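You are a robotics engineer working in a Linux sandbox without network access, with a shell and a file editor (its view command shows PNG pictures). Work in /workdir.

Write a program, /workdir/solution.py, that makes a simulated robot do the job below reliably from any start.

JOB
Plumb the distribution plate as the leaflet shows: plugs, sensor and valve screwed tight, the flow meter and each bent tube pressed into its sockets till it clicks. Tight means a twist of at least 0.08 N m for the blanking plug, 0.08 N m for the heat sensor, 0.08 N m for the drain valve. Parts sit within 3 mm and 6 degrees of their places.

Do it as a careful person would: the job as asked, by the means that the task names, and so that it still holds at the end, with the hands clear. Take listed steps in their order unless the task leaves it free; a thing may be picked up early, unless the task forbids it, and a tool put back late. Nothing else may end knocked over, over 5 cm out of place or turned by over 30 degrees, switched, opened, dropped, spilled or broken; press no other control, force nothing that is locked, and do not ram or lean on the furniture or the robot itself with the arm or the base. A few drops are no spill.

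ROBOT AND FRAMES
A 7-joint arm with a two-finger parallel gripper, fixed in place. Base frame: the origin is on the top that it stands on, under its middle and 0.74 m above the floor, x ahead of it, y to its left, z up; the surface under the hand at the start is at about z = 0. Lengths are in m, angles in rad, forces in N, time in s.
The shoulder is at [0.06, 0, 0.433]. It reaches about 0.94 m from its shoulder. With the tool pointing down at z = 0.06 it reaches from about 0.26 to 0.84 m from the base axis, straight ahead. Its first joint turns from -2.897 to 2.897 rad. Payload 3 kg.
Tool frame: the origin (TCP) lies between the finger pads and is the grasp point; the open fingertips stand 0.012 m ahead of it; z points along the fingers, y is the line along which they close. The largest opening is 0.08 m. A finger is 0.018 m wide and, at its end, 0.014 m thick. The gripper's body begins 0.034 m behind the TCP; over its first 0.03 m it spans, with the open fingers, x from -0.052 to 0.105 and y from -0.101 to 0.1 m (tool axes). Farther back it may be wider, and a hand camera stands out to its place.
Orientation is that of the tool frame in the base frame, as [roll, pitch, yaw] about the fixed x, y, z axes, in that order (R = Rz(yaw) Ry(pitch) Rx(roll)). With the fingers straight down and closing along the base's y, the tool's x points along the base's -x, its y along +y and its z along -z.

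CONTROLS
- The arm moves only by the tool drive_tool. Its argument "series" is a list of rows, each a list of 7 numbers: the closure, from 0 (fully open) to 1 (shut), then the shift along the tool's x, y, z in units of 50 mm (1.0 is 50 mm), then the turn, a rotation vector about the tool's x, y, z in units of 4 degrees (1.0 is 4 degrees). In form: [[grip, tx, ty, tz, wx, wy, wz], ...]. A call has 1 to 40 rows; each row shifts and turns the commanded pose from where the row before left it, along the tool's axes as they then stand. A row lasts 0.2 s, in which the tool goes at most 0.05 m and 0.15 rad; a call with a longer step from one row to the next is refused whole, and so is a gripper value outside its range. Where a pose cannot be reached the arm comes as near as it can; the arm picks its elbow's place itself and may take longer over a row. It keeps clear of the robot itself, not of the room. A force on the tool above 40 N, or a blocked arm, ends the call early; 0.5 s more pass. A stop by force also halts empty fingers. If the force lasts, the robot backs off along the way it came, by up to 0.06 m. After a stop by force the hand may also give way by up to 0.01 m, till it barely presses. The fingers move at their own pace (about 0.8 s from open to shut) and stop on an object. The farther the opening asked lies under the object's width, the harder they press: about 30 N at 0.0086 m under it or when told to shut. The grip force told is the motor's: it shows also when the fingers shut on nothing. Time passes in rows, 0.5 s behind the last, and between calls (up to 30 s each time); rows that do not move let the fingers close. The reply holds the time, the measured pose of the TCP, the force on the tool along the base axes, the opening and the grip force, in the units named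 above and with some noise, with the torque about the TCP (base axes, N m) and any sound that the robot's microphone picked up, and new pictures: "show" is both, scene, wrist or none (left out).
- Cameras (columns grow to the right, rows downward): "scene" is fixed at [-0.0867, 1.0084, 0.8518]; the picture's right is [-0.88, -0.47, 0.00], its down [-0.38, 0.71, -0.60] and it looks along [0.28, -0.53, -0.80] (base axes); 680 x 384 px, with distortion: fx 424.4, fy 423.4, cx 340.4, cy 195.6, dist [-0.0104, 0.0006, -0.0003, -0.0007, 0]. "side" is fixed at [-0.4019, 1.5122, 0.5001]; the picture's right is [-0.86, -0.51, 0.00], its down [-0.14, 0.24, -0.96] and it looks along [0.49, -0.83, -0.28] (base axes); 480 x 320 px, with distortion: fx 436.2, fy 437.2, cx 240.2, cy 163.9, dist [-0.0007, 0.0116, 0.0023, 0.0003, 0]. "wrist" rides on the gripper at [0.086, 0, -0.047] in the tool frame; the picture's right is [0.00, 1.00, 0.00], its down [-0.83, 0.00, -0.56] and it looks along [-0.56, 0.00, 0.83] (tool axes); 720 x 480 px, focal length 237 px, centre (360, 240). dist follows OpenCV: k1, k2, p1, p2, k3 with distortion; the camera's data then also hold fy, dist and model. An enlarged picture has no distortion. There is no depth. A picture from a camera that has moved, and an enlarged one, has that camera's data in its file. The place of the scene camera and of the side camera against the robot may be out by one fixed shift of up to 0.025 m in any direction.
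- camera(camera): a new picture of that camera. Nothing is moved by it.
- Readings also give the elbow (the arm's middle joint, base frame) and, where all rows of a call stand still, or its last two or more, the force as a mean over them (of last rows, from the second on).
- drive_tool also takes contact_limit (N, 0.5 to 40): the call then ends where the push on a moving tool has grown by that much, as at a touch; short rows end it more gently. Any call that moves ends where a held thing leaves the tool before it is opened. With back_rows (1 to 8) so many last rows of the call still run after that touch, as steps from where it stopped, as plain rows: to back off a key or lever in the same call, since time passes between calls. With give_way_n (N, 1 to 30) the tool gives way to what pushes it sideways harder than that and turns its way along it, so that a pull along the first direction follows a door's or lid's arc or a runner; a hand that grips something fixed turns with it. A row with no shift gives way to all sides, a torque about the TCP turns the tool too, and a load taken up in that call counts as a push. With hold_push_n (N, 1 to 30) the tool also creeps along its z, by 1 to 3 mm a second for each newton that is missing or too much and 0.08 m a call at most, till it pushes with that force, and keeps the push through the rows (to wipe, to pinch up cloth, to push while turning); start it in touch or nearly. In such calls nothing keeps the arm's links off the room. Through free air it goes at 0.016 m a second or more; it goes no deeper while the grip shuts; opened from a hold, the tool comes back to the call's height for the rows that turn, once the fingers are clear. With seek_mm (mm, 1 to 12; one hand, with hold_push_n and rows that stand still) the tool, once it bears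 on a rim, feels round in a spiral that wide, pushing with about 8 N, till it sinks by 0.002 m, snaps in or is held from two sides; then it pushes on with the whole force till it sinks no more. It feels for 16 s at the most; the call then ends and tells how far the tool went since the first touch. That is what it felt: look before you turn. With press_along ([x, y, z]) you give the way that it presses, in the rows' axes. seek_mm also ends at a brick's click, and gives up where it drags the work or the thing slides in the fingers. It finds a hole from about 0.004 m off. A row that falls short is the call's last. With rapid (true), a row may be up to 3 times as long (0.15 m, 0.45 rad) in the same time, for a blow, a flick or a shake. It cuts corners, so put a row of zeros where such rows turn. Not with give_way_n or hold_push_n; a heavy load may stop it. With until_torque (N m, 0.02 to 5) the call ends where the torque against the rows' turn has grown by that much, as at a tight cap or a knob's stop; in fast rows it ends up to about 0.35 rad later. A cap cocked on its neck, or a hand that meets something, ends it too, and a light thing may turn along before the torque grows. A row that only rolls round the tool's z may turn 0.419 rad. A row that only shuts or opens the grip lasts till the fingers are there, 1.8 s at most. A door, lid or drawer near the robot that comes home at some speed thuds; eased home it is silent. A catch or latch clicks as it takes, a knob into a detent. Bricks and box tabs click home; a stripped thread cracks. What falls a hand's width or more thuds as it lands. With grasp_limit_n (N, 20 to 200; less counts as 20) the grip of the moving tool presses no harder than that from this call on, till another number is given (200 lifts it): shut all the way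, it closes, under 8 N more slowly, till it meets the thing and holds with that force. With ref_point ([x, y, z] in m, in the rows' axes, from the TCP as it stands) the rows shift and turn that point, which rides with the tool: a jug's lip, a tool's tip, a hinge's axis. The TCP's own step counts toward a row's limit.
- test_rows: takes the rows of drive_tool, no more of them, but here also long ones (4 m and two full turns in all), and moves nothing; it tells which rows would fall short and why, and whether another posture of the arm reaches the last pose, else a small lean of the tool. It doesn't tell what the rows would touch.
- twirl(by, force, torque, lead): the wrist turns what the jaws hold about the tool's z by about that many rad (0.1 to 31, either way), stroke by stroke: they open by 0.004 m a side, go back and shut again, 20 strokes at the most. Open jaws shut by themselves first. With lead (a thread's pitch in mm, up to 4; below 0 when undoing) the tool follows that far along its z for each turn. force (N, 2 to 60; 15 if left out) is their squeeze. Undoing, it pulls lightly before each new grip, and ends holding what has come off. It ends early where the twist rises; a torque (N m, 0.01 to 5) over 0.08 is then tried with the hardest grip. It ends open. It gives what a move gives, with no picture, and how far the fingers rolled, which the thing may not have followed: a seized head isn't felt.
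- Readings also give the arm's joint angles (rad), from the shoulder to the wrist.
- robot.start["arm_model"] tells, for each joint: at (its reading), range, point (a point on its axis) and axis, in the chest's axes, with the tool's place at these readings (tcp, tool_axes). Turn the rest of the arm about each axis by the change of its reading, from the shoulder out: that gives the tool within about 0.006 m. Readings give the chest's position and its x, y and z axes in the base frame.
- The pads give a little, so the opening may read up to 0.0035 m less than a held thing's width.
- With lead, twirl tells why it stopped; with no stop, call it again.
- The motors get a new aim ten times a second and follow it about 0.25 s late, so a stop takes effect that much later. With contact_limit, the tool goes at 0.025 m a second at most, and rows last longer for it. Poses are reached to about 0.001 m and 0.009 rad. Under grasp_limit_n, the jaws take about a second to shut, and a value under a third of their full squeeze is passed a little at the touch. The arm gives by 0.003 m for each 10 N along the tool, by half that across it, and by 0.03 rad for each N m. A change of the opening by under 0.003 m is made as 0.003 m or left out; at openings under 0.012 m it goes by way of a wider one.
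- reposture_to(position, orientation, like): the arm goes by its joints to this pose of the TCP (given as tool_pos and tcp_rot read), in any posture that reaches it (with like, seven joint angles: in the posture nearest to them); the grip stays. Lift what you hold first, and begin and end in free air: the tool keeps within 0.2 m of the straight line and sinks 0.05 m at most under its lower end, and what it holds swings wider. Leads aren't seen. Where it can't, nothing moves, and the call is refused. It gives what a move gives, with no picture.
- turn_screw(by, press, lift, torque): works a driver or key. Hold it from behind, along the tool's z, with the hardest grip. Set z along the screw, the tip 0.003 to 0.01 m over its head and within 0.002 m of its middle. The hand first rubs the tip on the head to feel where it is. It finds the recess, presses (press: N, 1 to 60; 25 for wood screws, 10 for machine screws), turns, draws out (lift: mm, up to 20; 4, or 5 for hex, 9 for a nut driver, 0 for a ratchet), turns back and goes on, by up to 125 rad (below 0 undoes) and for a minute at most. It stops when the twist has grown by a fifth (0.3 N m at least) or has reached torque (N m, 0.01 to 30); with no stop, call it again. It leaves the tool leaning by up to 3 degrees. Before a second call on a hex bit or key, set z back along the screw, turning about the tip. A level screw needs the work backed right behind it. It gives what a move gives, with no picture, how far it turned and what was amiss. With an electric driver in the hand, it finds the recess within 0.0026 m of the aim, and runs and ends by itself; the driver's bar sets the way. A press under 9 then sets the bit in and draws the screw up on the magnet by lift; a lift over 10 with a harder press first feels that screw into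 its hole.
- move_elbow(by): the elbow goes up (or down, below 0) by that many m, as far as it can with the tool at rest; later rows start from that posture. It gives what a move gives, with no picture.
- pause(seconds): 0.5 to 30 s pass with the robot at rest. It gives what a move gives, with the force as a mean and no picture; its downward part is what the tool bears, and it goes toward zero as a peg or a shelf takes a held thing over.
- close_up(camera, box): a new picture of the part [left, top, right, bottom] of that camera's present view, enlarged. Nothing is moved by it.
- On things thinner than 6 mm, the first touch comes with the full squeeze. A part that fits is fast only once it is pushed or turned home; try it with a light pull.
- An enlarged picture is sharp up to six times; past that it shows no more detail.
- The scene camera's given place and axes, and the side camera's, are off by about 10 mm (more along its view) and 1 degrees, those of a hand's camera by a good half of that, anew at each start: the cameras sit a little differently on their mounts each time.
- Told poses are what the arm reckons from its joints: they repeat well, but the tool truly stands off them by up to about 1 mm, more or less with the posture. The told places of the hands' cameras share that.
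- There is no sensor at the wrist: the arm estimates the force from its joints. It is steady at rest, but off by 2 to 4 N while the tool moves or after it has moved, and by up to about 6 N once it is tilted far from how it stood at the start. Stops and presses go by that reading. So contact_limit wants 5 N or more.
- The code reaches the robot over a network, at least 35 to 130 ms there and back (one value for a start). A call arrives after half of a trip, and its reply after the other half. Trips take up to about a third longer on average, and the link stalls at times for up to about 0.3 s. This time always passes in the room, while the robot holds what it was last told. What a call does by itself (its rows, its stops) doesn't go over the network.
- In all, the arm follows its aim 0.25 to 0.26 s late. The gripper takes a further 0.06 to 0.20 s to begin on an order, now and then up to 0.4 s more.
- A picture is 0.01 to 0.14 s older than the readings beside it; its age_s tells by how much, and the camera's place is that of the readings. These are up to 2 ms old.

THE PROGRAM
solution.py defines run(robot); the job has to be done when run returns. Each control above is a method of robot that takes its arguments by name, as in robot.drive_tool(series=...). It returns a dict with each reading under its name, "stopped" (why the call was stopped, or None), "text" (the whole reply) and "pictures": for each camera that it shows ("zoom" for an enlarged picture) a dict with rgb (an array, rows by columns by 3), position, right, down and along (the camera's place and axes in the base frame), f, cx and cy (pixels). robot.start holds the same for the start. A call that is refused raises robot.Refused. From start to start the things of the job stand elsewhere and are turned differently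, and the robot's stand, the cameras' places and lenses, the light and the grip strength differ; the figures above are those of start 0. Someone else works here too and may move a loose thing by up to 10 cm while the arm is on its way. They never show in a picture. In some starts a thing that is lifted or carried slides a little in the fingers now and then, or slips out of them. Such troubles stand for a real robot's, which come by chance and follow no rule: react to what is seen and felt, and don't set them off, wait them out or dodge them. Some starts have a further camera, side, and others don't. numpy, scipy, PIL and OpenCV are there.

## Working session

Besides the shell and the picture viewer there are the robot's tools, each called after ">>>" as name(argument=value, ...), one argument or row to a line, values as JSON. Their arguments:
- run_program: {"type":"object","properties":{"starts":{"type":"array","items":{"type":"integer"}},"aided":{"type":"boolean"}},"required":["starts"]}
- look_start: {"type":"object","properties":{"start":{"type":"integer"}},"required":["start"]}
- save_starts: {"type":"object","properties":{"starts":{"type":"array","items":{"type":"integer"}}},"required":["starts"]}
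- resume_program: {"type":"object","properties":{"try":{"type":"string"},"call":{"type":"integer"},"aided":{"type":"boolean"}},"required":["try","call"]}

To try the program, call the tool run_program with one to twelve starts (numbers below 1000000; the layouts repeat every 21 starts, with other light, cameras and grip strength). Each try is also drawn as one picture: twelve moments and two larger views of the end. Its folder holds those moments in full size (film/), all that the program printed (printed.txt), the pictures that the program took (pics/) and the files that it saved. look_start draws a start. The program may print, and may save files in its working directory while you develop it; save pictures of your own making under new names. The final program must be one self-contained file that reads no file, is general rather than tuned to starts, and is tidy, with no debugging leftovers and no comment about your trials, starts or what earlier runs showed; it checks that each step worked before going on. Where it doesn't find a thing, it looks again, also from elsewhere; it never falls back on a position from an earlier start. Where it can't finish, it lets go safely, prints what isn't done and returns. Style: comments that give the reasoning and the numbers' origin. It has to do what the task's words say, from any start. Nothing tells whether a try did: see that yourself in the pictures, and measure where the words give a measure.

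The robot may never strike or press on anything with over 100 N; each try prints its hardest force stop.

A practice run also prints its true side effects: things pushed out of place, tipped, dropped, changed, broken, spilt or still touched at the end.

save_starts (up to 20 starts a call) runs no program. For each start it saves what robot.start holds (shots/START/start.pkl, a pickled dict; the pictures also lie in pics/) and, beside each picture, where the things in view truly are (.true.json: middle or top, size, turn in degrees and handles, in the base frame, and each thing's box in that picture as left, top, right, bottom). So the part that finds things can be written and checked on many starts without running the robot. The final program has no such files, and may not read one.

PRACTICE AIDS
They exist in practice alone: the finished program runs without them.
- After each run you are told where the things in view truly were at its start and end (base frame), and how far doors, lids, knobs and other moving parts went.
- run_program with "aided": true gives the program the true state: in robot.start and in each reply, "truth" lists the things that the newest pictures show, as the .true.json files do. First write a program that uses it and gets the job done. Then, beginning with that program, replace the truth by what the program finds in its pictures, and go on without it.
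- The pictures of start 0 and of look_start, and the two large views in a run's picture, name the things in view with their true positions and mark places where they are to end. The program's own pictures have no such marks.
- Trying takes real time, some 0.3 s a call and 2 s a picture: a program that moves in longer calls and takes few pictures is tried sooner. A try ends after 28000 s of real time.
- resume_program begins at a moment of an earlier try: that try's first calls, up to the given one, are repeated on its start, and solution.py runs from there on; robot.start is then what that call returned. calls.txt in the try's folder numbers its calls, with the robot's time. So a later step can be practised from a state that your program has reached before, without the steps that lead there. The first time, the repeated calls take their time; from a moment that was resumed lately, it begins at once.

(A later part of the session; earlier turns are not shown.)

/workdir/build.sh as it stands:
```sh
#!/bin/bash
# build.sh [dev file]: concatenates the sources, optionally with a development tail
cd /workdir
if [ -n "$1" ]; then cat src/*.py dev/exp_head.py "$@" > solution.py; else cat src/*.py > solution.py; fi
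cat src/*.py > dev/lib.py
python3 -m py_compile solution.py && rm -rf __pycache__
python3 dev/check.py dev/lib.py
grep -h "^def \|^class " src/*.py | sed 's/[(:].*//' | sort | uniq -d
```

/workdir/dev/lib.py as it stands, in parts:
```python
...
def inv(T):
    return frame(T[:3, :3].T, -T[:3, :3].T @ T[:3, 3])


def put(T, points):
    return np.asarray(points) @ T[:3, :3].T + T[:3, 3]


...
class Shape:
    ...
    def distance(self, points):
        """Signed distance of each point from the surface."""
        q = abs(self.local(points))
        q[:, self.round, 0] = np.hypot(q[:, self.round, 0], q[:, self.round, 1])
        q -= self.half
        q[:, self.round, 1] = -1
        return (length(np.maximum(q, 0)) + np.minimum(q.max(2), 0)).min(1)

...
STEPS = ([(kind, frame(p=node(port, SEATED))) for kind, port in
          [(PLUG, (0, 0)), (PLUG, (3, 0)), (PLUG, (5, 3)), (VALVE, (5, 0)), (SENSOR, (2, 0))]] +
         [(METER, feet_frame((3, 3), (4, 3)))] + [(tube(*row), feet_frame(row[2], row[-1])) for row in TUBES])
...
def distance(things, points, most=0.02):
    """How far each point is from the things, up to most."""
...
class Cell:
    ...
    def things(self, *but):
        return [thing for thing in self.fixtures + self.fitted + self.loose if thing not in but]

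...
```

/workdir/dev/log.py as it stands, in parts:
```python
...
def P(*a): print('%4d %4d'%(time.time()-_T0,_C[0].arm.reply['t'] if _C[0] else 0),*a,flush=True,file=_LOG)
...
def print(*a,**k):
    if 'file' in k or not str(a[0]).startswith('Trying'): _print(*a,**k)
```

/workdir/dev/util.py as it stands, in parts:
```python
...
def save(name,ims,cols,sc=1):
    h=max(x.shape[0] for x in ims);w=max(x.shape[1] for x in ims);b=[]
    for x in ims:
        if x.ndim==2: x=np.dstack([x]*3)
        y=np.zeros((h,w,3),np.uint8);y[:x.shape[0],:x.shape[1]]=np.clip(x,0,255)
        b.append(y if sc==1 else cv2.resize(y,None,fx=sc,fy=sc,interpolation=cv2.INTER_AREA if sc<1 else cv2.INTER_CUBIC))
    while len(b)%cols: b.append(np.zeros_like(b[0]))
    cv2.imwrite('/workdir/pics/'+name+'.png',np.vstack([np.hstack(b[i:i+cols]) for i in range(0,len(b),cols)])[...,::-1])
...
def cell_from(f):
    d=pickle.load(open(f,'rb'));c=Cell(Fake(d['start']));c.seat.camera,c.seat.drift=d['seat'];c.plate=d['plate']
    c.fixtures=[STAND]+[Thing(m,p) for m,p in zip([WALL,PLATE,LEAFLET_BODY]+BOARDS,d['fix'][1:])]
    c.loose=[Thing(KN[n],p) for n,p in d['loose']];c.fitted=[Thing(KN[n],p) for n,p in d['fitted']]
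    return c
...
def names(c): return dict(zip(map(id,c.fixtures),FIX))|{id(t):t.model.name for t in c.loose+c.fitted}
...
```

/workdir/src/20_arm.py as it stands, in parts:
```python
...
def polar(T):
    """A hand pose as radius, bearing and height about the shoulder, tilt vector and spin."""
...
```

```bash
cd /workdir; cat dev/log.py dev/drop.py; grep -n -i "stop\|force" runs/041_start48/printed.txt runs/041_start48/calls.txt | head -20; tail -30 runs/041_start44/log.txt | cut -c1-220
```

```text
# ---- development logging
_T0=time.time();_C=[None];_PICS=[]
_LOG=open('log.txt','w')
def P(*a): print('%4d %4d'%(time.time()-_T0,_C[0].arm.reply['t'] if _C[0] else 0),*a,flush=True,file=_LOG)
class Spy:
    def __init__(s,r): s.r=r;s.truth=[];s.Refused=r.Refused;s.start=r.start;s.n=0;s.see(r.start)
    def see(s,r):
        if r.get('truth'): s.truth=r['truth']
    def __getattr__(s,n):
        def f(**k):
            
            try: r=getattr(s.r,n)(**k)
            except s.Refused as e: P('   REFUSED',s.n,n,str(e)[:200]);raise
            s.n+=1;s.see(r)
            if n=='test_rows' and 'fall short' in r['text']: P('   SHORT',s.n,len(k['series']),r['text'][:330].replace('\n',' | '))
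            if n=='twirl': s.rolled+=r['fingers rolled']
            if 'seek_mm' in k: P('   SEEK',r.get('the tool went since the first touch'))
            if r.get('stopped') and 'twist at' not in r['stopped']: P('   STOP',s.n,n,r['stopped'].replace('the force on the tool changed by as much as was asked','touch')[:90].split(';')[0],np.array(r.get('tool_pos',0))*1e3,r.get('ft_force'))
            h=[l for l in r['text'].splitlines() if l.startswith('heard')]
            if h and h!=['heard: snap']: P('   SOUND',s.n,h)
            return r
        return f
def _err(k,T):
    tr=[t for t in _C[0].robot.truth if t['name'].replace('bent ','')==k.name]
    if not tr: return ''
    H=[Q for kk,Q in STEPS if kk is k][0][:3,:3];s=k.skin@H.T;cen=put(T,((s.min(0)+s.max(0))/2)@H)
    t=min(tr,key=lambda t:length(cen-t['centre']));return 'err %s tilt %.1f/%s'%(((cen-t['centre'])*1e3).round(1),lean(T)/DEG,t['tilt'])
def _nm(k): return k.name.split()[k.screwed or k is METER]
def _say(m,part):
    h=part.pose@m.turn@m.grip.hand;e=m.goal@m.grip.hand
    return '%.2f t%d/%d hold %s'%(m.cost,tilt(h)/DEG,tilt(e)/DEG,(m.grip.hold[:3,3]*1e3).round())+(' lean%d'%(lean(m.goal)/DEG) if lean(m.goal)>.1 else '')+(' rough' if m.grip.rough else '')+(' BOLD' if _C[0].caution<1 else '')+''.join(' !'+b.model.name[:6] for b in m.blockers)
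def _wrap(name,after=None,before=None):
    g=globals()[name]
    def f(*a,**k):
        if before: before(*a,**k)
        r=g(*a,**k)
        if after: after(r,*a,**k)
        return r
    globals()[name]=f
def _draw(view,items,tag):
    im=view.rgb.copy()
    for model,T,hid in items:
        p,t,w=model.contour(put(inv(T),view.eye))
        if len(p):
            k=~hid(put(T,p),view);p=p[k]
        for a in view.pixels(put(T,p)):
            if abs(a).max()<5000: cv2.circle(im,tuple((a*16).astype(int).tolist()),12,(255,0,255) if model is not PLATE else (255,255,0),-1,cv2.LINE_AA,4)
    cv2.imwrite('o%04d_%s.jpg'%(_C[0].robot.n,tag),im[...,::-1])
def _keep(tag,**k):
    pickle.dump(k,open('k%04d_%s.pkl'%(_C[0].robot.n,tag),'wb'))
def _things(ts): return [(getattr(t.model,'name',''),t.pose) for t in ts]
_wrap('take_stock',lambda r,c,*a:P('stock',[_nm(p.model) for p in c.loose],'doubt',[_nm(p.model) for p in r if missing(c,p.model)]))
_wrap('strike_off_moved',lambda r,c,v:r and P('STRUCK',[(_nm(p.model),round(s,2),_err(p.model,p.pose)) for s,p in r]))
def _a(r,c,p):
    P('inspect',_nm(p.model),'%.2f'%r[0],put(p.pose,p.model.middle)*1e3,'lean %.0f'%(lean(p.pose)/DEG),_err(p.model,p.pose))
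    for i,v in enumerate(r[1]): _draw(v,[(p.model,p.pose,screen(c.things(p)))],'insp%d'%i)
_wrap('inspect',_a)
_wrap('plan_step',lambda r,c,p,pl:P('plan',_nm(p.model),r and _say(r,p),r and in_its_holes(p.model,r.goal,pl)))
_wrap('plan_aside',lambda r,c,p:P('aside',_nm(p.model),r and _say(r,p)))
_wrap('take',lambda r,c,m,s:P('took call',c.robot.n,'w %.1f'%(c.arm.width*1e3),'short',(c.load.pose@m.grip.hand)[:3,3]*1e3))
_wrap('lift_off',lambda r,c:r or P('CAUGHT'))
_fo=fit_outline
def fit_outline(*a,**k):
    r=_fo(*a,**k);who=sys._getframe(1).f_code.co_name
    if who=='last_look': P('  hover',r[1]/(r[2]+1e-9),r[2].round(),(r[0][:3,3]-a[1][:3,3])*1e3);_draw(a[2][-1],[(a[0],r[0],a[3])],'hover')
    if who=='fitted': _FITS.append(r)
    return r
import sys,os
_FITS=[]
def _b(c,v,w): c._was=c.load.pose.copy();_FITS.clear()
def _a(r,c,vs,w):
    l=c.load;d=inv(l.grip.hold)@l.grip.hand@l.pose@l.grip.hold;i=int(np.argmin([abs(f[0]-l.part.pose).max() for f in _FITS]))
    P('  inhand %.2f #%d'%(r,i),_FITS[i][1]/(_FITS[i][2]+1e-9),_FITS[i][2].round(),'shift',(d[:3,3]*1e3).round(1),'rot',(rotvec(d[:3,:3])/DEG).round(1),_err(l.kind,l.part.pose))
    _keep('hand',views=[pack(v) for v in vs],kind=l.kind.name,grip=tuple(l.grip),was=c._was,now=l.pose,plate=c.plate,truth=c.robot.truth,fitted=_things(c.fitted))
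    for j,v in enumerate(vs): _draw(v,[(l.kind,l.part.pose,screen(c.fitted))],'hand%d'%j)
_wrap('fit_in_hand',_a,_b)
def _a(r,c,p,pl):
    c._seen=r
    if VERBOSE: P('  place',(r[1][:3,3]-pl[:3,3])*1e3,rotvec(r[1][:3,:3]@pl[:3,:3].T)/DEG)
_wrap('look_at_place',_a)
_wrap('steer',lambda r,a,l,h,hs:VERBOSE and P('  steer %.2f'%(r*1e3),err6(a,lifted(h,hs[-1])),a.force))
_wrap('bear_down',lambda r,c,z,f,*d:P('  bear',f,r,c.arm.force-z,'z %.1f'%(c.load.part.pose[2,3]*1e3-28.4)))
_wrap('screw_in',lambda r,c:P('  turn',r,(c.arm.reply['stopped'] or '')[:60],'rolled %.1f'%(c.robot.rolled/2/np.pi)),lambda c:setattr(c.robot,'rolled',0))
def _a(r,c,p,pl):
    P('SEAT',_nm(p.model),np.round(np.array(r)*1e3,1),_err(p.model,pl),'call',c.robot.n)
    for j,v in enumerate(c._seen[0]): _draw(v,[(p.model,c._seen[1],screen(c.things(p)))],'seat%d'%j)
_wrap('heights_over_seat',_a)
def _a(r,arm,goal,posture,things,load,margin):
    if abs(posture[4])>1.6: P('   wrist out',polar(goal),r)
    if not r:
        P('   NOWAY',_C[0].robot.n,polar(arm.pose),polar(goal),arm.posture);_keep('way',pose=arm.pose,posture=arm.posture,goal=goal,width=arm.width,load=load,**_state(_C[0]))
_wrap('cross_over',_a)
_wrap('hop',lambda r,a,T,q:r or P('   NOHOP',_C[0].robot.n,polar(T),q,a.posture))
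_wrap('set_down',lambda r,c,g:P('set down, call',c.robot.n))
_wrap('search_round',None,lambda c,p:P('search',_nm(p.model),p.pose[:3,3]));_wrap('search_table',None,lambda c:P('search table'))
_wrap('calibrate_fixed',lambda r,vs,pl:P('scene',None if r is None else ((r[:3,3]-vs[0].eye)*1e3,rotvec(r[:3,:3]@vs[0].pose[:3,:3].T)/DEG)))
def pack(v):
    return dict(rgb=cv2.imencode('.png',v.rgb)[1],f=v.f,cx=v.centre[0]+.5,cy=v.centre[1]+.5,hand=v.hand,opening=v.opening,pose=v.pose)
def _state(c):
    return dict(seat=(c.seat.camera,c.seat.drift),plate=c.plate,fix=[f.pose for f in c.fixtures],loose=_things(c.loose),fitted=_things(c.fitted),opening=c.arm.opening,start=c._start,scene=pack(c.scene),known=c.scene_known)
_wrap('advance',None,lambda c,*a:_keep('cell',**_state(c)))
def _load(c,d):
    K={k.name:k for k in KINDS};s=d['scene']
    c.seat.camera,c.seat.drift=d['seat'];c.plate=d['plate'];c.scene=View({**s,'rgb':cv2.imdecode(s['rgb'],1)},s['pose']);c.scene_known=d['known']
    c.fixtures=[STAND]+[Thing(m,p) for m,p in zip([WALL,PLATE,LEAFLET_BODY]+BOARDS,d['fix'][1:])]
    c.loose=[Thing(K[n],p) for n,p in d['loose']];c.fitted=[Thing(K[n],p) for n,p in d['fitted']]
_Cell=Cell;RESUME=None;ONLY={};VERBOSE=False;USE_CACHE=True;LIMIT=4200
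def Cell(robot):
    sp=Spy(robot);d=RESUME and pickle.load(open(RESUME,'rb'))
    if d: sp.start=d['start'];sp.n=int(RESUME.split('/')[-1][1:5])
    c=_C[0]=_Cell(sp);c._start={k:v for k,v in sp.start.items() if k!='pictures'}
    if d: c.arm.note(robot.start);c.arm.opening=d['opening'];_load(c,d)
    else: c._key='/workdir/cache/%s.pkl'%'_'.join('%.4f'%x for x in robot.start['pictures']['scene']['position'])
    return c
_look=look_over_table
def look_over_table(c):
    if RESUME: return True
    if USE_CACHE and os.path.exists(c._key): _load(c,pickle.load(open(c._key,'rb')));return True
    _look(c)
    try: pickle.dump(_state(c),open(c._key,'wb'))
    except OSError: pass
    return True
_work=work_on
def work_on(c,kind,place):
    i=int(np.argmin([abs(c.plate@p-place).max() for k,p in STEPS]))
    if ONLY and i not in ONLY or RESUME and any(abs(f.pose[:3,3]-place[:3,3]).max()<1e-3 for f in c.fitted): return True
    return _work(c,kind,place)
_persist=persist
def persist(c,action,tries):
    def f():
        if time.time()-_T0>LIMIT: P('TIMEUP');return True
        try: return action()
        except Exception as e:
            P('EXC call',c.robot.n,e,'|',' '.join([fr.name for fr in traceback.extract_tb(e.__traceback__) if fr.name not in('f','<lambda>')][3:]));raise
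    return _persist(c,f,tries)
import traceback
_print=print
def print(*a,**k):
    if 'file' in k or not str(a[0]).startswith('Trying'): _print(*a,**k)

# ---- drop experiment
_rng=np.random.default_rng(int(time.time()*1000)%100000);DROPS=1;TRIES=9;_left={};_mode=[None];SCREW=False
def _drop(c):
    P('DROP',_nm(c.load.kind),_mode[0],c.arm.pose[:3,3]*1e3,'plate',put(inv(c.plate),c.arm.pose[:3,3])*1e3);_mode[0]=None
    c.arm.grip(min(c.arm.width+0.012,OPEN));c.arm.follow([],rest=3)
    l=c.load;l.part.pose=c.arm.pose@l.pose;c.load=None;lose(c,l.part)
    feel(c.arm,backed(c.arm.pose,0.02));c.arm.grip(0)
    t=[t for t in c.robot.truth if t['name'].replace('bent ','')==l.kind.name]
    raise Trouble('dropped')
_ch=check_hold
def check_hold(c):
    if c.load: _ch(c)
_lo=lift_off
def lift_off(c):
    r=_lo(c);i=_step[0]
    if r and _left.setdefault(i,DROPS)>0 and sys._getframe(1).f_code.co_name=='advance':
        _left[i]-=1;_mode[0]=str(_rng.choice(['lift','hop','hover'],p=[.25,.5,.25]))
        if _mode[0]=='lift': _drop(c)
    return r
_hp=hop
def hop(arm,T,q):
    c=_C[0]
    if c.load and _mode[0]=='hop' and length(T[:3,3]-arm.pose[:3,3])>0.04:
        mid=arm.posture+(q-arm.posture)*_rng.uniform(.1,1)
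        if _hp(arm,arm.joints.forward(mid[None])[0][0],mid): _drop(c)
    return _hp(arm,T,q)
_ct=carry_to
def carry_to(c,*a):
    _ct(c,*a)
    if _mode[0]: _drop(c)
_step=[0];_wk=work_on
def work_on(c,kind,place):
    _step[0]=int(np.argmin([abs(c.plate@p-place).max() for k,p in STEPS]));return _wk(c,kind,place)
if not SCREW:
    def screw_in(c): return True
    _ih=is_home
    def is_home(c,p,pl):
        if p.model.screwed: return True
        return _ih(c,p,pl)
_ps=persist
def persist(c,a,n):
    r=_ps(c,a,TRIES if n>10 else n)
    if not r:
        P('GAVEUP',_step[0],[(t['name'],np.round(t['centre'],3),t['tilt']) for t in c.robot.truth if t['name'].replace('bent ','')==STEPS[_step[0]][0].name])
        _ps(c,lambda:clear_hand(c) or True,2)
    return True
def _a(r,c,*a): P('  truth',[(np.round(np.array(t['centre'])*1e3).tolist(),t['tilt']) for t in c.robot.truth if any(t['name'].replace('bent ','')==k.name for k in KINDS if missing(c,k))])
_wrap('take_stock',_a)
2482 1765 GAVEUP 8 [('red bent tube', array([0.59, 0.23, 0.03]), 90)]
2517 1802 inspect green 0.75 [647.32  87.38  34.52] lean 0 err [ 0.3  1.4 -1.6] tilt 0.1/0
2519 1802 plan green 0.29 t0/0 hold [-20.   0.  62.] True
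2527 1814   hover [0.89 0.84 0.83 0.82] [14. 24. 29. 15.] [-0.09 -0.17 -0.41]
2531 1821 took call 1190 w 12.6 short [-0.19  0.    0.39]
2536 1827 DROP green hop [579.5 121.2 171.6] plate [-40.77  54.12 171.59]
2539 1832 EXC call 1198 dropped | advance lower_in carry_to carry_to travel cross_over hop _drop
2539 1832 search green [0.59 0.14 0.11]
2564 1847 stock ['orange', 'silver', 'gold', 'red', 'green'] doubt []
2564 1847   truth []
2591 1863 inspect green 0.86 [648.47 150.74  32.99] lean 90 err [-2.7  1.8  1. ] tilt 89.7/90
2612 1863 plan green 1.92 t29/59 hold [-79.   0.  33.] False
2629 1884   hover [0.86 0.84 0.85 0.79] [33. 30. 31. 26.] [ 0.05 -0.02  0.14]
2634 1891 took call 1225 w 12.9 short [0.41 0.   0.81]
2660 1902   inhand 0.82 #0 [0.94 0.85] [18. 12.] shift [0.2 0.1 1.1] rot [ 0.8 -0.3 -0.1] err [-0.6  1.4 -2.2] tilt 0.4/0
2667 1906    STOP 1237 drive_tool stopped in row 7: touch [450.1 490.8  36.5] [1.8, -0.6, 0.8]
2678 1917 set down, call 1243
2700 1927 inspect green 0.86 [457.84 411.73  34.53] lean 0 err [-1.2  0.7 -1.6] tilt 0.0/0
2701 1927 plan green 0.29 t0/0 hold [20. -0. 62.] True
2712 1937   hover [0.86 0.94 0.94 0.88] [19. 32. 27. 15.] [ 0.11 -0.07 -0.24]
2718 1944 took call 1262 w 12.6 short [ 0.23  0.   -0.16]
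2732 1951   inhand 0.70 #0 [0.79 0.73] [20. 14.] shift [ 0.4  0.2 -0.2] rot [-0.3 -0.2  0.1] err [ 0.2  1.6 -2. ] tilt 0.3/0
2740 1955   inhand 0.71 #0 [0.79 0.74] [20. 14.] shift [ 0.2  0.2 -0.7] rot [-0.2  0.1  0.1] err [-0.5  1.9 -1.6] tilt 0.4/0
2768 1976   bear 12 True [-1.  -0.5 -1.3] z 4.2
2783 1988   bear 28 True [-9.8 -2.9 19.6] z 0.3
2792 1996 SEAT green [0.4 0.8] err [-0.2  2.  -2.3] tilt 0.0/0 call 1310
2792 1996 TIMEUP
2792 1996 TIMEUP
2792 1996 TIMEUP
2792 1996 TIMEUP
```

```bash
cd /workdir; grep -n "red\|EXC" runs/041_start44/log.txt | cut -c1-200 | tail -32; echo; grep -n "white\|EXC" runs/041_start49/log.txt | cut -c1-200 | tail -22; echo; grep -n -B4 -A3 "STOP" runs/041_start48/log.txt | grep -v touch | grep -B4 -A3 "STOP" | cut -c1-220 | head -60
```

```text
99: 845  619 stock ['green', 'orange', 'blue', 'meter', 'white', 'silver', 'sensor', 'valve', 'gold', 'red'] doubt ['plug', 'plug', 'plug']
132:1075  836 EXC call 575 dropped | advance set_down carry_to carry_to travel cross_over hop _drop
134:1100  850 stock ['green', 'orange', 'blue', 'meter', 'white', 'silver', 'sensor', 'gold', 'red'] doubt ['valve', 'valve', 'valve']
158:1281 1012 EXC call 690 dropped | advance lift_off _drop
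160:1307 1027 stock ['green', 'orange', 'blue', 'meter', 'white', 'silver', 'gold', 'red', 'sensor'] doubt []
176:1429 1141 EXC call 780 dropped | advance set_down carry_to _drop
178:1465 1157 stock ['green', 'orange', 'blue', 'white', 'silver', 'gold', 'red', 'meter'] doubt []
194:1609 1295 EXC call 878 dropped | advance lower_in carry_to carry_to travel cross_over hop _drop
196:1629 1307 stock ['green', 'orange', 'white', 'silver', 'gold', 'red', 'blue'] doubt []
214:1764 1437 EXC call 980 dropped | advance lower_in carry_to carry_to travel cross_over hop _drop
216:1784 1452 stock ['green', 'orange', 'silver', 'gold', 'red', 'white'] doubt []
243:1980 1632 inspect red 0.75 [365.52 258.14  23.53] lean 0 err [-0.5 -0.9 -1.6] tilt 0.0/0
244:1980 1632 plan red 0.26 t0/0 hold [ 0.  0. 40.] True
247:2004 1658 DROP red hop [626.5 157.7 164.8] plate [-99.83  61.5  164.82]
248:2007 1664 EXC call 1146 dropped | advance lower_in carry_to carry_to travel cross_over hop _drop
249:2007 1664 search red [0.63 0.16 0.12]
250:2031 1678 stock ['green', 'orange', 'silver', 'gold', 'red'] doubt []
252:2047 1689 inspect red 0.81 [585.56 235.75  33.33] lean 90 err [-0.5  0.9  0.3] tilt 89.7/90
253:2167 1689 aside red None
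254:2167 1689 plan red None None
255:2167 1689 EXC call 1162 there is no way to take hold of the red tube | advance
256:2195 1726 inspect red 0.76 [585.71 235.93  33.3 ] lean 90 err [-0.3  1.1  0.3] tilt 90.3/90
257:2311 1726 aside red None
258:2311 1726 plan red None None
259:2311 1726 EXC call 1168 there is no way to take hold of the red tube | advance
260:2340 1765 inspect red 0.76 [585.77 235.78  33.13] lean 90 err [-0.3  0.9  0.1] tilt 90.4/90
261:2482 1765 aside red None
262:2482 1765 plan red None None
263:2482 1765 EXC call 1174 there is no way to take hold of the red tube | advance
264:2482 1765 GAVEUP 8 [('red bent tube', array([0.59, 0.23, 0.03]), 90)]
270:2539 1832 EXC call 1198 dropped | advance lower_in carry_to carry_to travel cross_over hop _drop
272:2564 1847 stock ['orange', 'silver', 'gold', 'red', 'green'] doubt []

228:1722 1363 stock ['green', 'red', 'orange', 'gold', 'silver', 'white', 'blue'] doubt []
239:1808 1446 inspect white 0.83 [ 374.95 -226.19   18.22] lean 100 err [-0.1  2.   1.3] tilt 99.9/99
240:1810 1446 plan white 2.60 t16/30 hold [10.  0. 40.] lean90 False
243:1841 1476 DROP white hop [414.4  45.7 155. ] plate [ 29.54  -9.3  154.75]
244:1845 1482 EXC call 942 dropped | advance set_down carry_to carry_to travel cross_over hop _drop
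245:1845 1482 search white [0.44 0.04 0.12]
246:1866 1498 stock ['green', 'red', 'orange', 'gold', 'silver', 'white'] doubt []
248:1880 1508 inspect white 0.81 [412.98  62.2   33.46] lean 88 err [-0.  -3.   0.5] tilt 88.2/90
249:2044 1508 aside white None
250:2044 1508 plan white None None
251:2044 1508 EXC call 958 there is no way to take hold of the white tube | advance
252:2074 1545 inspect white 0.80 [412.93  62.55  33.28] lean 88 err [-0.1 -2.6  0.3] tilt 88.0/90
253:2293 1545 aside white None
254:2293 1545 plan white None None
255:2293 1545 EXC call 964 there is no way to take hold of the white tube | advance
256:2323 1584 inspect white 0.82 [413.13  62.36  33.58] lean 89 err [ 0.1 -2.8  0.6] tilt 88.6/90
257:2574 1584 aside white None
258:2574 1584 plan white None None
259:2574 1584 EXC call 970 there is no way to take hold of the white tube | advance
260:2574 1584 GAVEUP 7 [('white bent tube', array([0.41, 0.07, 0.03]), 90)]
267:2643 1662 EXC call 1003 dropped | advance lower_in carry_to _drop
269:2674 1678 stock ['green', 'orange', 'gold', 'silver', 'white', 'red'] doubt []

17- 162  105   bear 4 False [-0.5 -3.2  5.7] z 4.9
18- 192  124 inspect plug 0.57 [346.35 278.82   8.39] lean 93 err [ 0.3 -0.2 -0.6] tilt 92.7/90
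19- 194  124 plan plug 2.33 t2/2 hold [0. 0. 9.] lean92 False
20- 208  138   hover [0.65 0.7  0.64 0.67] [11. 11. 15. 16.] [-0.15 -0.02 -0.1 ]
21: 215  143    STOP 103 drive_tool stopped in row 1: the force on the tool passed its limit at 40 N (the readings are from af [345.3 283.2  18.1] [-0.5, -0.1, 0.1]
22- 222  149 EXC call 106 the fingers did not close squarely on the blanking plug | advance take
23- 239  156 inspect plug 0.57 [345.25 277.7    8.29] lean 89 err [-0.8 -1.3 -0.7] tilt 89.2/90
24- 241  156 plan plug 3.03 t0/0 hold [0. 0. 9.] lean89 False
25- 251  165   hover [0.69 0.67 0.61 0.64] [11. 15. 11. 16.] [0.23 0.22 0.  ]
26: 259  170    STOP 124 drive_tool stopped in row 1: the force on the tool passed its limit at 40 N (the readings are from af [344.1 282.7  18.6] [2.3, 0.6, 0.2]
27- 259  171 took call 124 w 17.2 short [-0.09  0.    1.67]
28- 267  177 DROP plug hop [220.5 439.4  92.4] plate [ 15.46 -48.95  92.18]
29- 272  182 EXC call 132 dropped | advance set_down carry_to carry_to travel cross_over hop _drop
```

```bash
cd /workdir; cat dev/w1.py dev/q1.py | head -60; ls runs/041_start44/k*_cell.pkl | tail -8;  ls runs/041_start49/k*_cell.pkl | tail -8; cat src/55_motion.py
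```

```text
import os;os.environ['OMP_NUM_THREADS']=os.environ['OPENBLAS_NUM_THREADS']='1'
from util import *
def state(run,call):
    fs=sorted(glob.glob(f'/workdir/runs/{run}/k*_cell.pkl'));f=[f for f in fs if int(f.split('/')[-1][1:5])<call][-1];return cell_from(f)
CASES=[('038_start27',296,PLUG,2),('038_start32',430,PLUG,2),('038_start33',353,PLUG,2),('038_start33',829,SENSOR,4),('038_start33',1894,KINDS[-1],12),('038_start41',1592,KINDS[-1],12)]
def case(i):
    run,call,k,s=CASES[i];c=state(run,call);p=max([p for p in c.loose if p.model is k],key=lambda p:lean(p.pose));return c,p,c.plate@STEPS[s][1]
if __name__=='__main__':
  ims=[]
  for i in range(6):
    c,p,pl=case(i);N=names(c);P=inv(c.plate)@p.pose
    print(CASES[i][:2],p.model.name,put(P,p.model.middle)*1e3,'axis',P[:3,2],'r %.2f'%polar(p.pose)[0],{N[id(t)]:round(d*1e3,1) for t in c.things(p) if (d:=distance([t],put(p.pose,p.model.skin),.06).min())<.06})
    m=put(P,p.model.middle);g=np.stack(np.meshgrid(np.linspace(-.15,.15,150)+m[0],np.linspace(.15,-.15,150)+m[1]),-1);im=np.zeros((150,150,3))
    for z in np.arange(.002,.14,.006):
        pts=put(c.plate,np.dstack([g,np.full((150,150),z)]))
        im[distance(c.things(p),pts,.003)<.001]=60+z*1400;im[distance([p],pts,.003)<.001]=(255,z*2000,0)
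    ims.append(im)
  save('m',ims,3,2.5)
import os;os.environ['OMP_NUM_THREADS']=os.environ['OPENBLAS_NUM_THREADS']='1'
from util import *
A=pickle.load(open('close_e,plug.pkl','rb'))
for f in 'close_meter,or.pkl','close_meter,se.pkl':
    B=pickle.load(open(f,'rb'));keys={(r[0],r[1]) for r in B}
    A=[r for r in A if (r[0],r[1]) not in keys]+B
def world(s):
    d,c=load(s)
    c.loose=[Thing([k for k in KINDS if k.name==r[1]][0],r[6] if r[5] else true_pose(r[7])) for r in A if r[0]==s]
    for t in d['truth']:
        k=kind_of(t)
        if not any(p.model is k and length(put(p.pose,k.middle)-t['centre'])<.04 for p in c.loose): c.loose.append(Thing(k,true_pose(t)))
    return c
def settle(kind,pose):
    r=max(kind.rests,key=lambda rest: rest[2, :3] @ pose[2, :3]);return on_table(kind,pose @ frame(swing(r[2, :3], pose[2, :3])))
def say(m,part):
    if not m: return '-'
    h=part.pose@m.turn@m.grip.hand;e=m.goal@m.grip.hand
    return '%.2f t%d/%d'%(m.cost,tilt(h)/DEG,tilt(e)/DEG)+(' lean%d'%(lean(m.goal)/DEG) if lean(m.goal)>.1 else '')+(' rough' if m.grip.rough else '')+''.join(' !'+b.model.name[:6] for b in m.blockers)
def one(s):
    c=world(s);o=[];t0=time.time()
    for kind,place in STEPS:
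        t=time.time();part=[p for p in c.loose if p.model is kind][0];g=Grips(kind);P=c.plate@place
        m=plan_fitting(c,part,g,P);p=plan_parking(c,part,g,(m.cost-.3) if m else 8)
        if not m or m.cost>.7 or p or time.time()-t>4: o.append('%s(%d) %s'%(kind.name.split()[kind.screwed or kind is METER],lean(part.pose)/DEG,say(m,part))+(' P '+say(p,part) if p else '')+(' %ds'%(time.time()-t) if time.time()-t>4 else ''))
        c.loose.remove(part);c.fitted.append(Thing(kind,P))
    return '%d %ds | '%(s,time.time()-t0)+' | '.join(o)
if __name__=='__main__':
  for r in pmap(one,list(map(int,sys.argv[1:])) or STARTS): print(r,flush=True)
runs/041_start44/k1054_cell.pkl
runs/041_start44/k1120_cell.pkl
runs/041_start44/k1156_cell.pkl
runs/041_start44/k1162_cell.pkl
runs/041_start44/k1168_cell.pkl
runs/041_start44/k1174_cell.pkl
runs/041_start44/k1208_cell.pkl
runs/041_start44/k1243_cell.pkl
runs/041_start49/k0819_cell.pkl
runs/041_start49/k0856_cell.pkl
runs/041_start49/k0911_cell.pkl
runs/041_start49/k0952_cell.pkl
runs/041_start49/k0958_cell.pkl
runs/041_start49/k0964_cell.pkl
runs/041_start49/k0970_cell.pkl
runs/041_start49/k1015_cell.pkl

# ------------------------------------------------------------------------------------------------
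# Moving through free air
# ------------------------------------------------------------------------------------------------

NO_LOAD = np.zeros((0, 3))
FINGER_SKIN = Shape(fingers(0.01)).skin(0.005)
PALM_SKIN = np.concatenate([skin[(skin[:, 2] > -0.065) == front] for front in (True, False)
                            for skin in [Shape(PALM).skin(0.01 if front else 0.02)]])


def finger_skin(opening):
    """Points on the fingers at an opening, or at each of many."""
    return FINGER_SKIN + np.multiply.outer(np.asarray(opening) / 2 - 0.005, np.sign(FINGER_SKIN[:, 1:2]) * Y)


def least_gap(things, hands, points, most=0.03):
    """For each hand pose, how near the points that ride on the hand come to anything."""
    hands = np.asarray(hands)
    return clearance(things, points @ hands[:, :3, :3].transpose(0, 2, 1) + hands[:, None, :3, 3], most).min(1)


def links_room(arm, things, postures):
    """The room round forearm and wrist, whose balls are 0.06 m in radius; 0.01 m counts as a joint's 0.05 rad."""
    return 5 * (clearance(things, arm.joints.forward(postures)[2], 0.14).min(1) - 0.07)


def reach(arm, things, hands, like):
    """Postures for the hands, near the given ones, and their room, which is below 0 where the arm cannot be."""
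    postures, room = arm.joints.solve(hands, like)
    return postures, np.minimum(room, links_room(arm, things, postures))


def toward_ease(hands):
    """The level direction from each hand toward where the arm is at ease, 0.55 m from the shoulder."""
    out = (hands[..., :3, 3] - [*SHOULDER, 0]) * [1, 1, 0]
    return unit(out) * np.sign(0.55 - length(out))[..., None]


def postures_for(arm, things, stations):
    """Postures for the hands in stations[0] from which they get to their further stations, and the least room."""
    def attempt(ahead, hands):
        first, room = reach(arm, things, hands[0], arm.joints.seeds(hands[0], ahead))
        return first, np.min([room] + [reach(arm, things, later, first)[1] for later in hands[1:]], 0)

    stations = np.asarray(stations)
    postures, room = attempt(USUAL, stations)
    tight = np.flatnonzero(room < 0.1)
    if len(tight):
        # A wrist that is turned out soon meets its stops as the hand rises, so it needs a way out, too.
        exits = stations[0, tight].copy()
        exits[:, :3, 3] += 0.03 * toward_ease(exits) + 0.05 * Z
        others, more = attempt(WRIST_OUT, [*stations[:, tight], exits])
        better = more > room[tight]
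        postures[tight[better]], room[tight[better]] = others[better], np.minimum(more[better], 0.1)
    return postures, room


def extend(arm, things, points, ladder, height):
    """Adds rungs to a ladder of poses and postures, up to the height if the arm gets there.

    It leads straight up as long as there is room, and else toward where the arm is at ease.
    """
    aside = toward_ease(ladder[0][0])
    while ladder[-1][0][2, 3] < height - 0.001 and len(ladder) < 30:
        T, posture = ladder[-1]
        rungs = np.array([shifted(T, 0.02 * way) for way in (Z, Z + aside, aside)])
        postures, room = reach(arm, things, rungs, posture)
        gap, *gaps = least_gap(things, [T, *rungs, *(rungs + T) / 2], points)
        gaps = np.reshape(gaps, (2, 3)).min(0)
        good = (gaps > min(0.002, gap - 0.001)) & (room > min(0.03, links_room(arm, things, posture[None])[0]))
        if not good.any():
            return
        merit = np.minimum(room, AT_EASE) + np.sqrt(np.maximum(gaps, 0)) - [0, 0.01, 0.12]
        best = np.argmax(np.where(good, merit, -np.inf))
        ladder.append((rungs[best], postures[best]))


def hop(arm, T, posture):
    """Goes by the joints, in moves so short that they keep to the straight way. Tells whether it got there.

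    While the wrist flips over, the robot takes only still shorter moves.
    """
    for _ in range(12):
        way = posture - arm.posture
        for share in np.array([1, 0.6, 0.3]) / (int(abs(way[:6]).max() / 1.2) + 1):
            stop = arm.posture + share * way
            if arm.reposture(T if share == 1 else arm.joints.forward(stop[None])[0][0], stop):
                break
        else:
            return False
        if share == 1:
            return True
    return False


def step_along(arm, rungs):
    """Follows the rungs of a ladder, by the joints if rows would fall short. Tells whether it got to the end."""
    poses = [T for T, _ in rungs]
    if not arm.reaches(poses):
        return all(hop(arm, *rung) for rung in rungs)
    if poses:
        go(arm, poses)
    return True


def cross_over(arm, goal, posture, things, load, margin):
    """Takes the hand up, over and down to the goal, by the lowest way that is clear. Tells whether there is one.

    A carried part stays low, so that it would not fall far; the empty hand stays above the tallest
    part, since parts may have been moved since they were seen.
    """
    def clear(start, end):
        swept = np.linspace(start, end, int(abs(end - start).sum() / 0.06) + 2)
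        return (least_gap(things, arm.joints.forward(swept)[0], points).min() >= margin and
                links_room(arm, things, swept).min() >= 0)

    points = np.r_[PALM_SKIN, finger_skin(arm.width), load]
    if least_gap(things, [goal], points)[0] < -0.002:
        return False
    lowest = max(-(points @ T[2, :3]).min() for T in (arm.pose, goal)) + (0.05 if len(load) else 0.12)
    up, down = [(arm.pose, arm.posture)], [(goal, posture)]
    for height in np.arange(max(lowest, min(arm.pose[2, 3], goal[2, 3])), 0.5, 0.02):
        for ladder in up, down:
            extend(arm, things, points, ladder, height)
        if clear(up[-1][1], down[-1][1]):
            if not step_along(arm, up[1:]):
                break
            if clear(arm.posture, down[-1][1]) and hop(arm, *down[-1]):
                return step_along(arm, down[:-1][::-1])
            up = [(arm.pose, arm.posture)]
    return False


def travel(arm, goal, things, load=NO_LOAD, then=()):
    """Takes the hand, with the points of its load, to the goal, in a posture that suits the poses that come then.

    If need be it goes by way of an easy posture in the arm's middle, and then with a narrower margin.
    """
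    (posture,), _ = postures_for(arm, things, [[T] for T in (goal, *then)])
    hubs = np.array([from_polar([0.42, polar(T)[1], z, 0, 0, (SPIN_LOW + SPIN_HIGH) / 2])
                     for z in (0.24, 0.38) for T in (arm.pose, goal)])
    for margin in 0.025, 0.01:
        if cross_over(arm, goal, posture, things, load, margin):
            return
        for hub in zip(hubs, postures_for(arm, things, [hubs])[0]):
            if all(cross_over(arm, *end, things, load, margin) for end in (hub, (goal, posture))):
                return
    raise Trouble('there is no clear way to a pose')


def go(arm, poses, step=0.045, rest=1):
    """A move that nothing is expected to stop."""
    if not arm.follow(poses, step, rest):
        raise Trouble(f"the arm was stopped: {arm.reply['stopped']}")


def feel(arm, pose, limit=10):
    """Goes slowly to the pose, and stops at a touch. Tells whether it got there.

    The force reading jumps by some N when the arm sets off, so only a second stop at the same place counts.
    """
    last = np.inf
    for _ in range(5):
        if arm.follow([pose], 0.003, contact_limit=limit):
            return True
        left = apart(arm.pose, pose)[0]
        if left > last - 0.001:
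            break
        last = left
    return False
```

```bash
cd /workdir; ./build.sh; cd dev; cat > x1.py <<'E'
import os;os.environ['OMP_NUM_THREADS']=os.environ['OPENBLAS_NUM_THREADS']='1'
from util import *
CASES=[('041_start44/k1162_cell.pkl','red tube',8),('041_start49/k0958_cell.pkl','white tube',7)]
def case(i):
    f,n,s=CASES[i];c=cell_from('/workdir/runs/'+f);p=[p for p in c.loose if p.model.name==n][0];return c,p,c.plate@STEPS[s][1]
if __name__=='__main__':
  ims=[]
  for i in range(2):
    c,p,pl=case(i);N=names(c);P=inv(c.plate)@p.pose
    print(p.model.name,put(P,p.model.middle)*1e3,'axes',P[:3,:3].T,'r %.2f'%polar(p.pose)[0],{N[id(t)]:round(d*1e3,1) for t in c.things(p) if (d:=distance([t],put(p.pose,p.model.skin),.06).min())<.06})
    m=put(P,p.model.middle);g=np.stack(np.meshgrid(np.linspace(-.1,.1,200)+m[0],np.linspace(.1,-.1,200)+m[1]),-1);im=np.zeros((200,200,3))
    for z in np.arange(.002,.14,.003):
        pts=put(c.plate,np.dstack([g,np.full((200,200),z)]))
        im[distance(c.things(p),pts,.003)<.0002]=60+z*1400;im[distance([p],pts,.003)<.0002]=(255,z*2000,0)
    ims.append(im)
  save('m',ims,2,2.5)
E
python3 x1.py; grep -n -A12 "def fingers" ../src/*.py; sed -n 1,45p ../src/20_arm.py
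```

```text
red tube [-126.07  -22.69   33.38] axes [[-0.9   0.44 -0.  ]
 [-0.   -0.01  1.  ]
 [ 0.44  0.9   0.01]] r 0.58 {'plate': np.float64(0.8), 'b0': np.float64(23.0), 'blanking plug': np.float64(13.8), 'white tube': np.float64(14.0)}
white tube [ 18.88 -21.93  33.2 ] axes [[ 0.74 -0.68  0.01]
 [ 0.01  0.03  1.  ]
 [-0.68 -0.74  0.03]] r 0.36 {'plate': np.float64(-0.3), 'blanking plug': np.float64(9.4), 'heat sensor': np.float64(37.3), 'flow meter': np.float64(42.0), 'blue tube': np.float64(25.2)}
../src/35_shape.py:141:def fingers(opening):
../src/35_shape.py-142-    """The two fingers in the tool frame: the tip as described, the slanting root as it shows in pictures."""
../src/35_shape.py-143-    pieces = []
../src/35_shape.py-144-    for side in 1, -1:
../src/35_shape.py-145-        T = frame(rot(Z * np.pi * (side < 0)), Y * side * opening / 2)
../src/35_shape.py-146-        pieces += [box([-0.009, 0, -0.007], [0.009, 0.014, 0.012], T),
../src/35_shape.py-147-                   box([-0.0105, -0.006, -0.021], [0.0105, 0.006, 0], T @ frame(rot(X * 0.5), [0, 0.011, -0.005])),
../src/35_shape.py-148-                   box([-0.0105, 0.012, -0.034], [0.0105, 0.027, -0.021], T)]
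../src/35_shape.py-149-    return pieces
../src/35_shape.py-150-
../src/35_shape.py-151-
../src/35_shape.py-152-# The hand's body, the box on its back, the camera with its bracket, and the wrist.
../src/35_shape.py-153-PALM = [box([-0.02, -0.102, -0.11], [0.02, 0.102, -0.034]), box([-0.032, -0.08, -0.11], [0.032, 0.08, -0.06]),

# ------------------------------------------------------------------------------------------------
# The arm
# ------------------------------------------------------------------------------------------------

SHOULDER = np.array([0.06, 0.0])
OPEN = 0.08                         # the gripper's largest opening
SPIN_LOW, SPIN_HIGH = -2.07, 3.64   # heading of the hand against the arm's own, from the last joint's range
AT_EASE = 0.15                      # a joint's room to its stop that is enough for any small move
# Postures for a hand straight ahead: the usual one, and one with the wrist turned to the far side of the hand,
# which lets the hand come nearer to the body.
USUAL, WRIST_OUT = np.array([[0, 0.3, 0, 2.3, 0, 0.7, 0], [0.3, 0.4, 0, 2.7, 2.3, 0, -2]])


def polar(T):
    """A hand pose as radius, bearing and height about the shoulder, tilt vector and spin."""
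    x, y = T[:2, 3] - SHOULDER
    bearing = np.arctan2(y, x)
    R = rot(-Z * bearing) @ T[:3, :3]
    tilt = swing(-Z, R[:, 2])
    back = -(tilt.T @ R)[:, 0]
    middle = (SPIN_LOW + SPIN_HIGH) / 2
    spin = middle + wrap(np.arctan2(back[1], back[0]) - middle)
    return np.array([np.hypot(x, y), bearing, T[2, 3], *rotvec(tilt)[:2], spin])


def from_polar(c):
    R = rot(Z * c[1]) @ rot([c[3], c[4], 0]) @ hand_down(c[5])
    return frame(R, [*(SHOULDER + c[0] * np.array([np.cos(c[1]), np.sin(c[1])])), c[2]])


class Kinematics:
    """The arm's joints after robot.start['arm_model'], for many poses at once."""

    def __init__(self, start):
        model, chest = start['arm_model'], np.array(start['chest position'])
        self.at, self.axes = np.array(model['at']), unit(np.array(model['axis']))
        self.points = np.array(model['point']) + chest
        self.low, self.high = np.array(model['range']).T
        self.tool = frame(np.array(model['tool_axes']).T, np.array(model['tcp']) + chest)

    def forward(self, q):
        """Tool poses, Jacobians, and the middles of balls that fill the arm from the elbow to the flange."""
        R, p = np.tile(np.eye(3), (len(q), 1, 1)), np.zeros((len(q), 3))
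        axes, points = [], []
```

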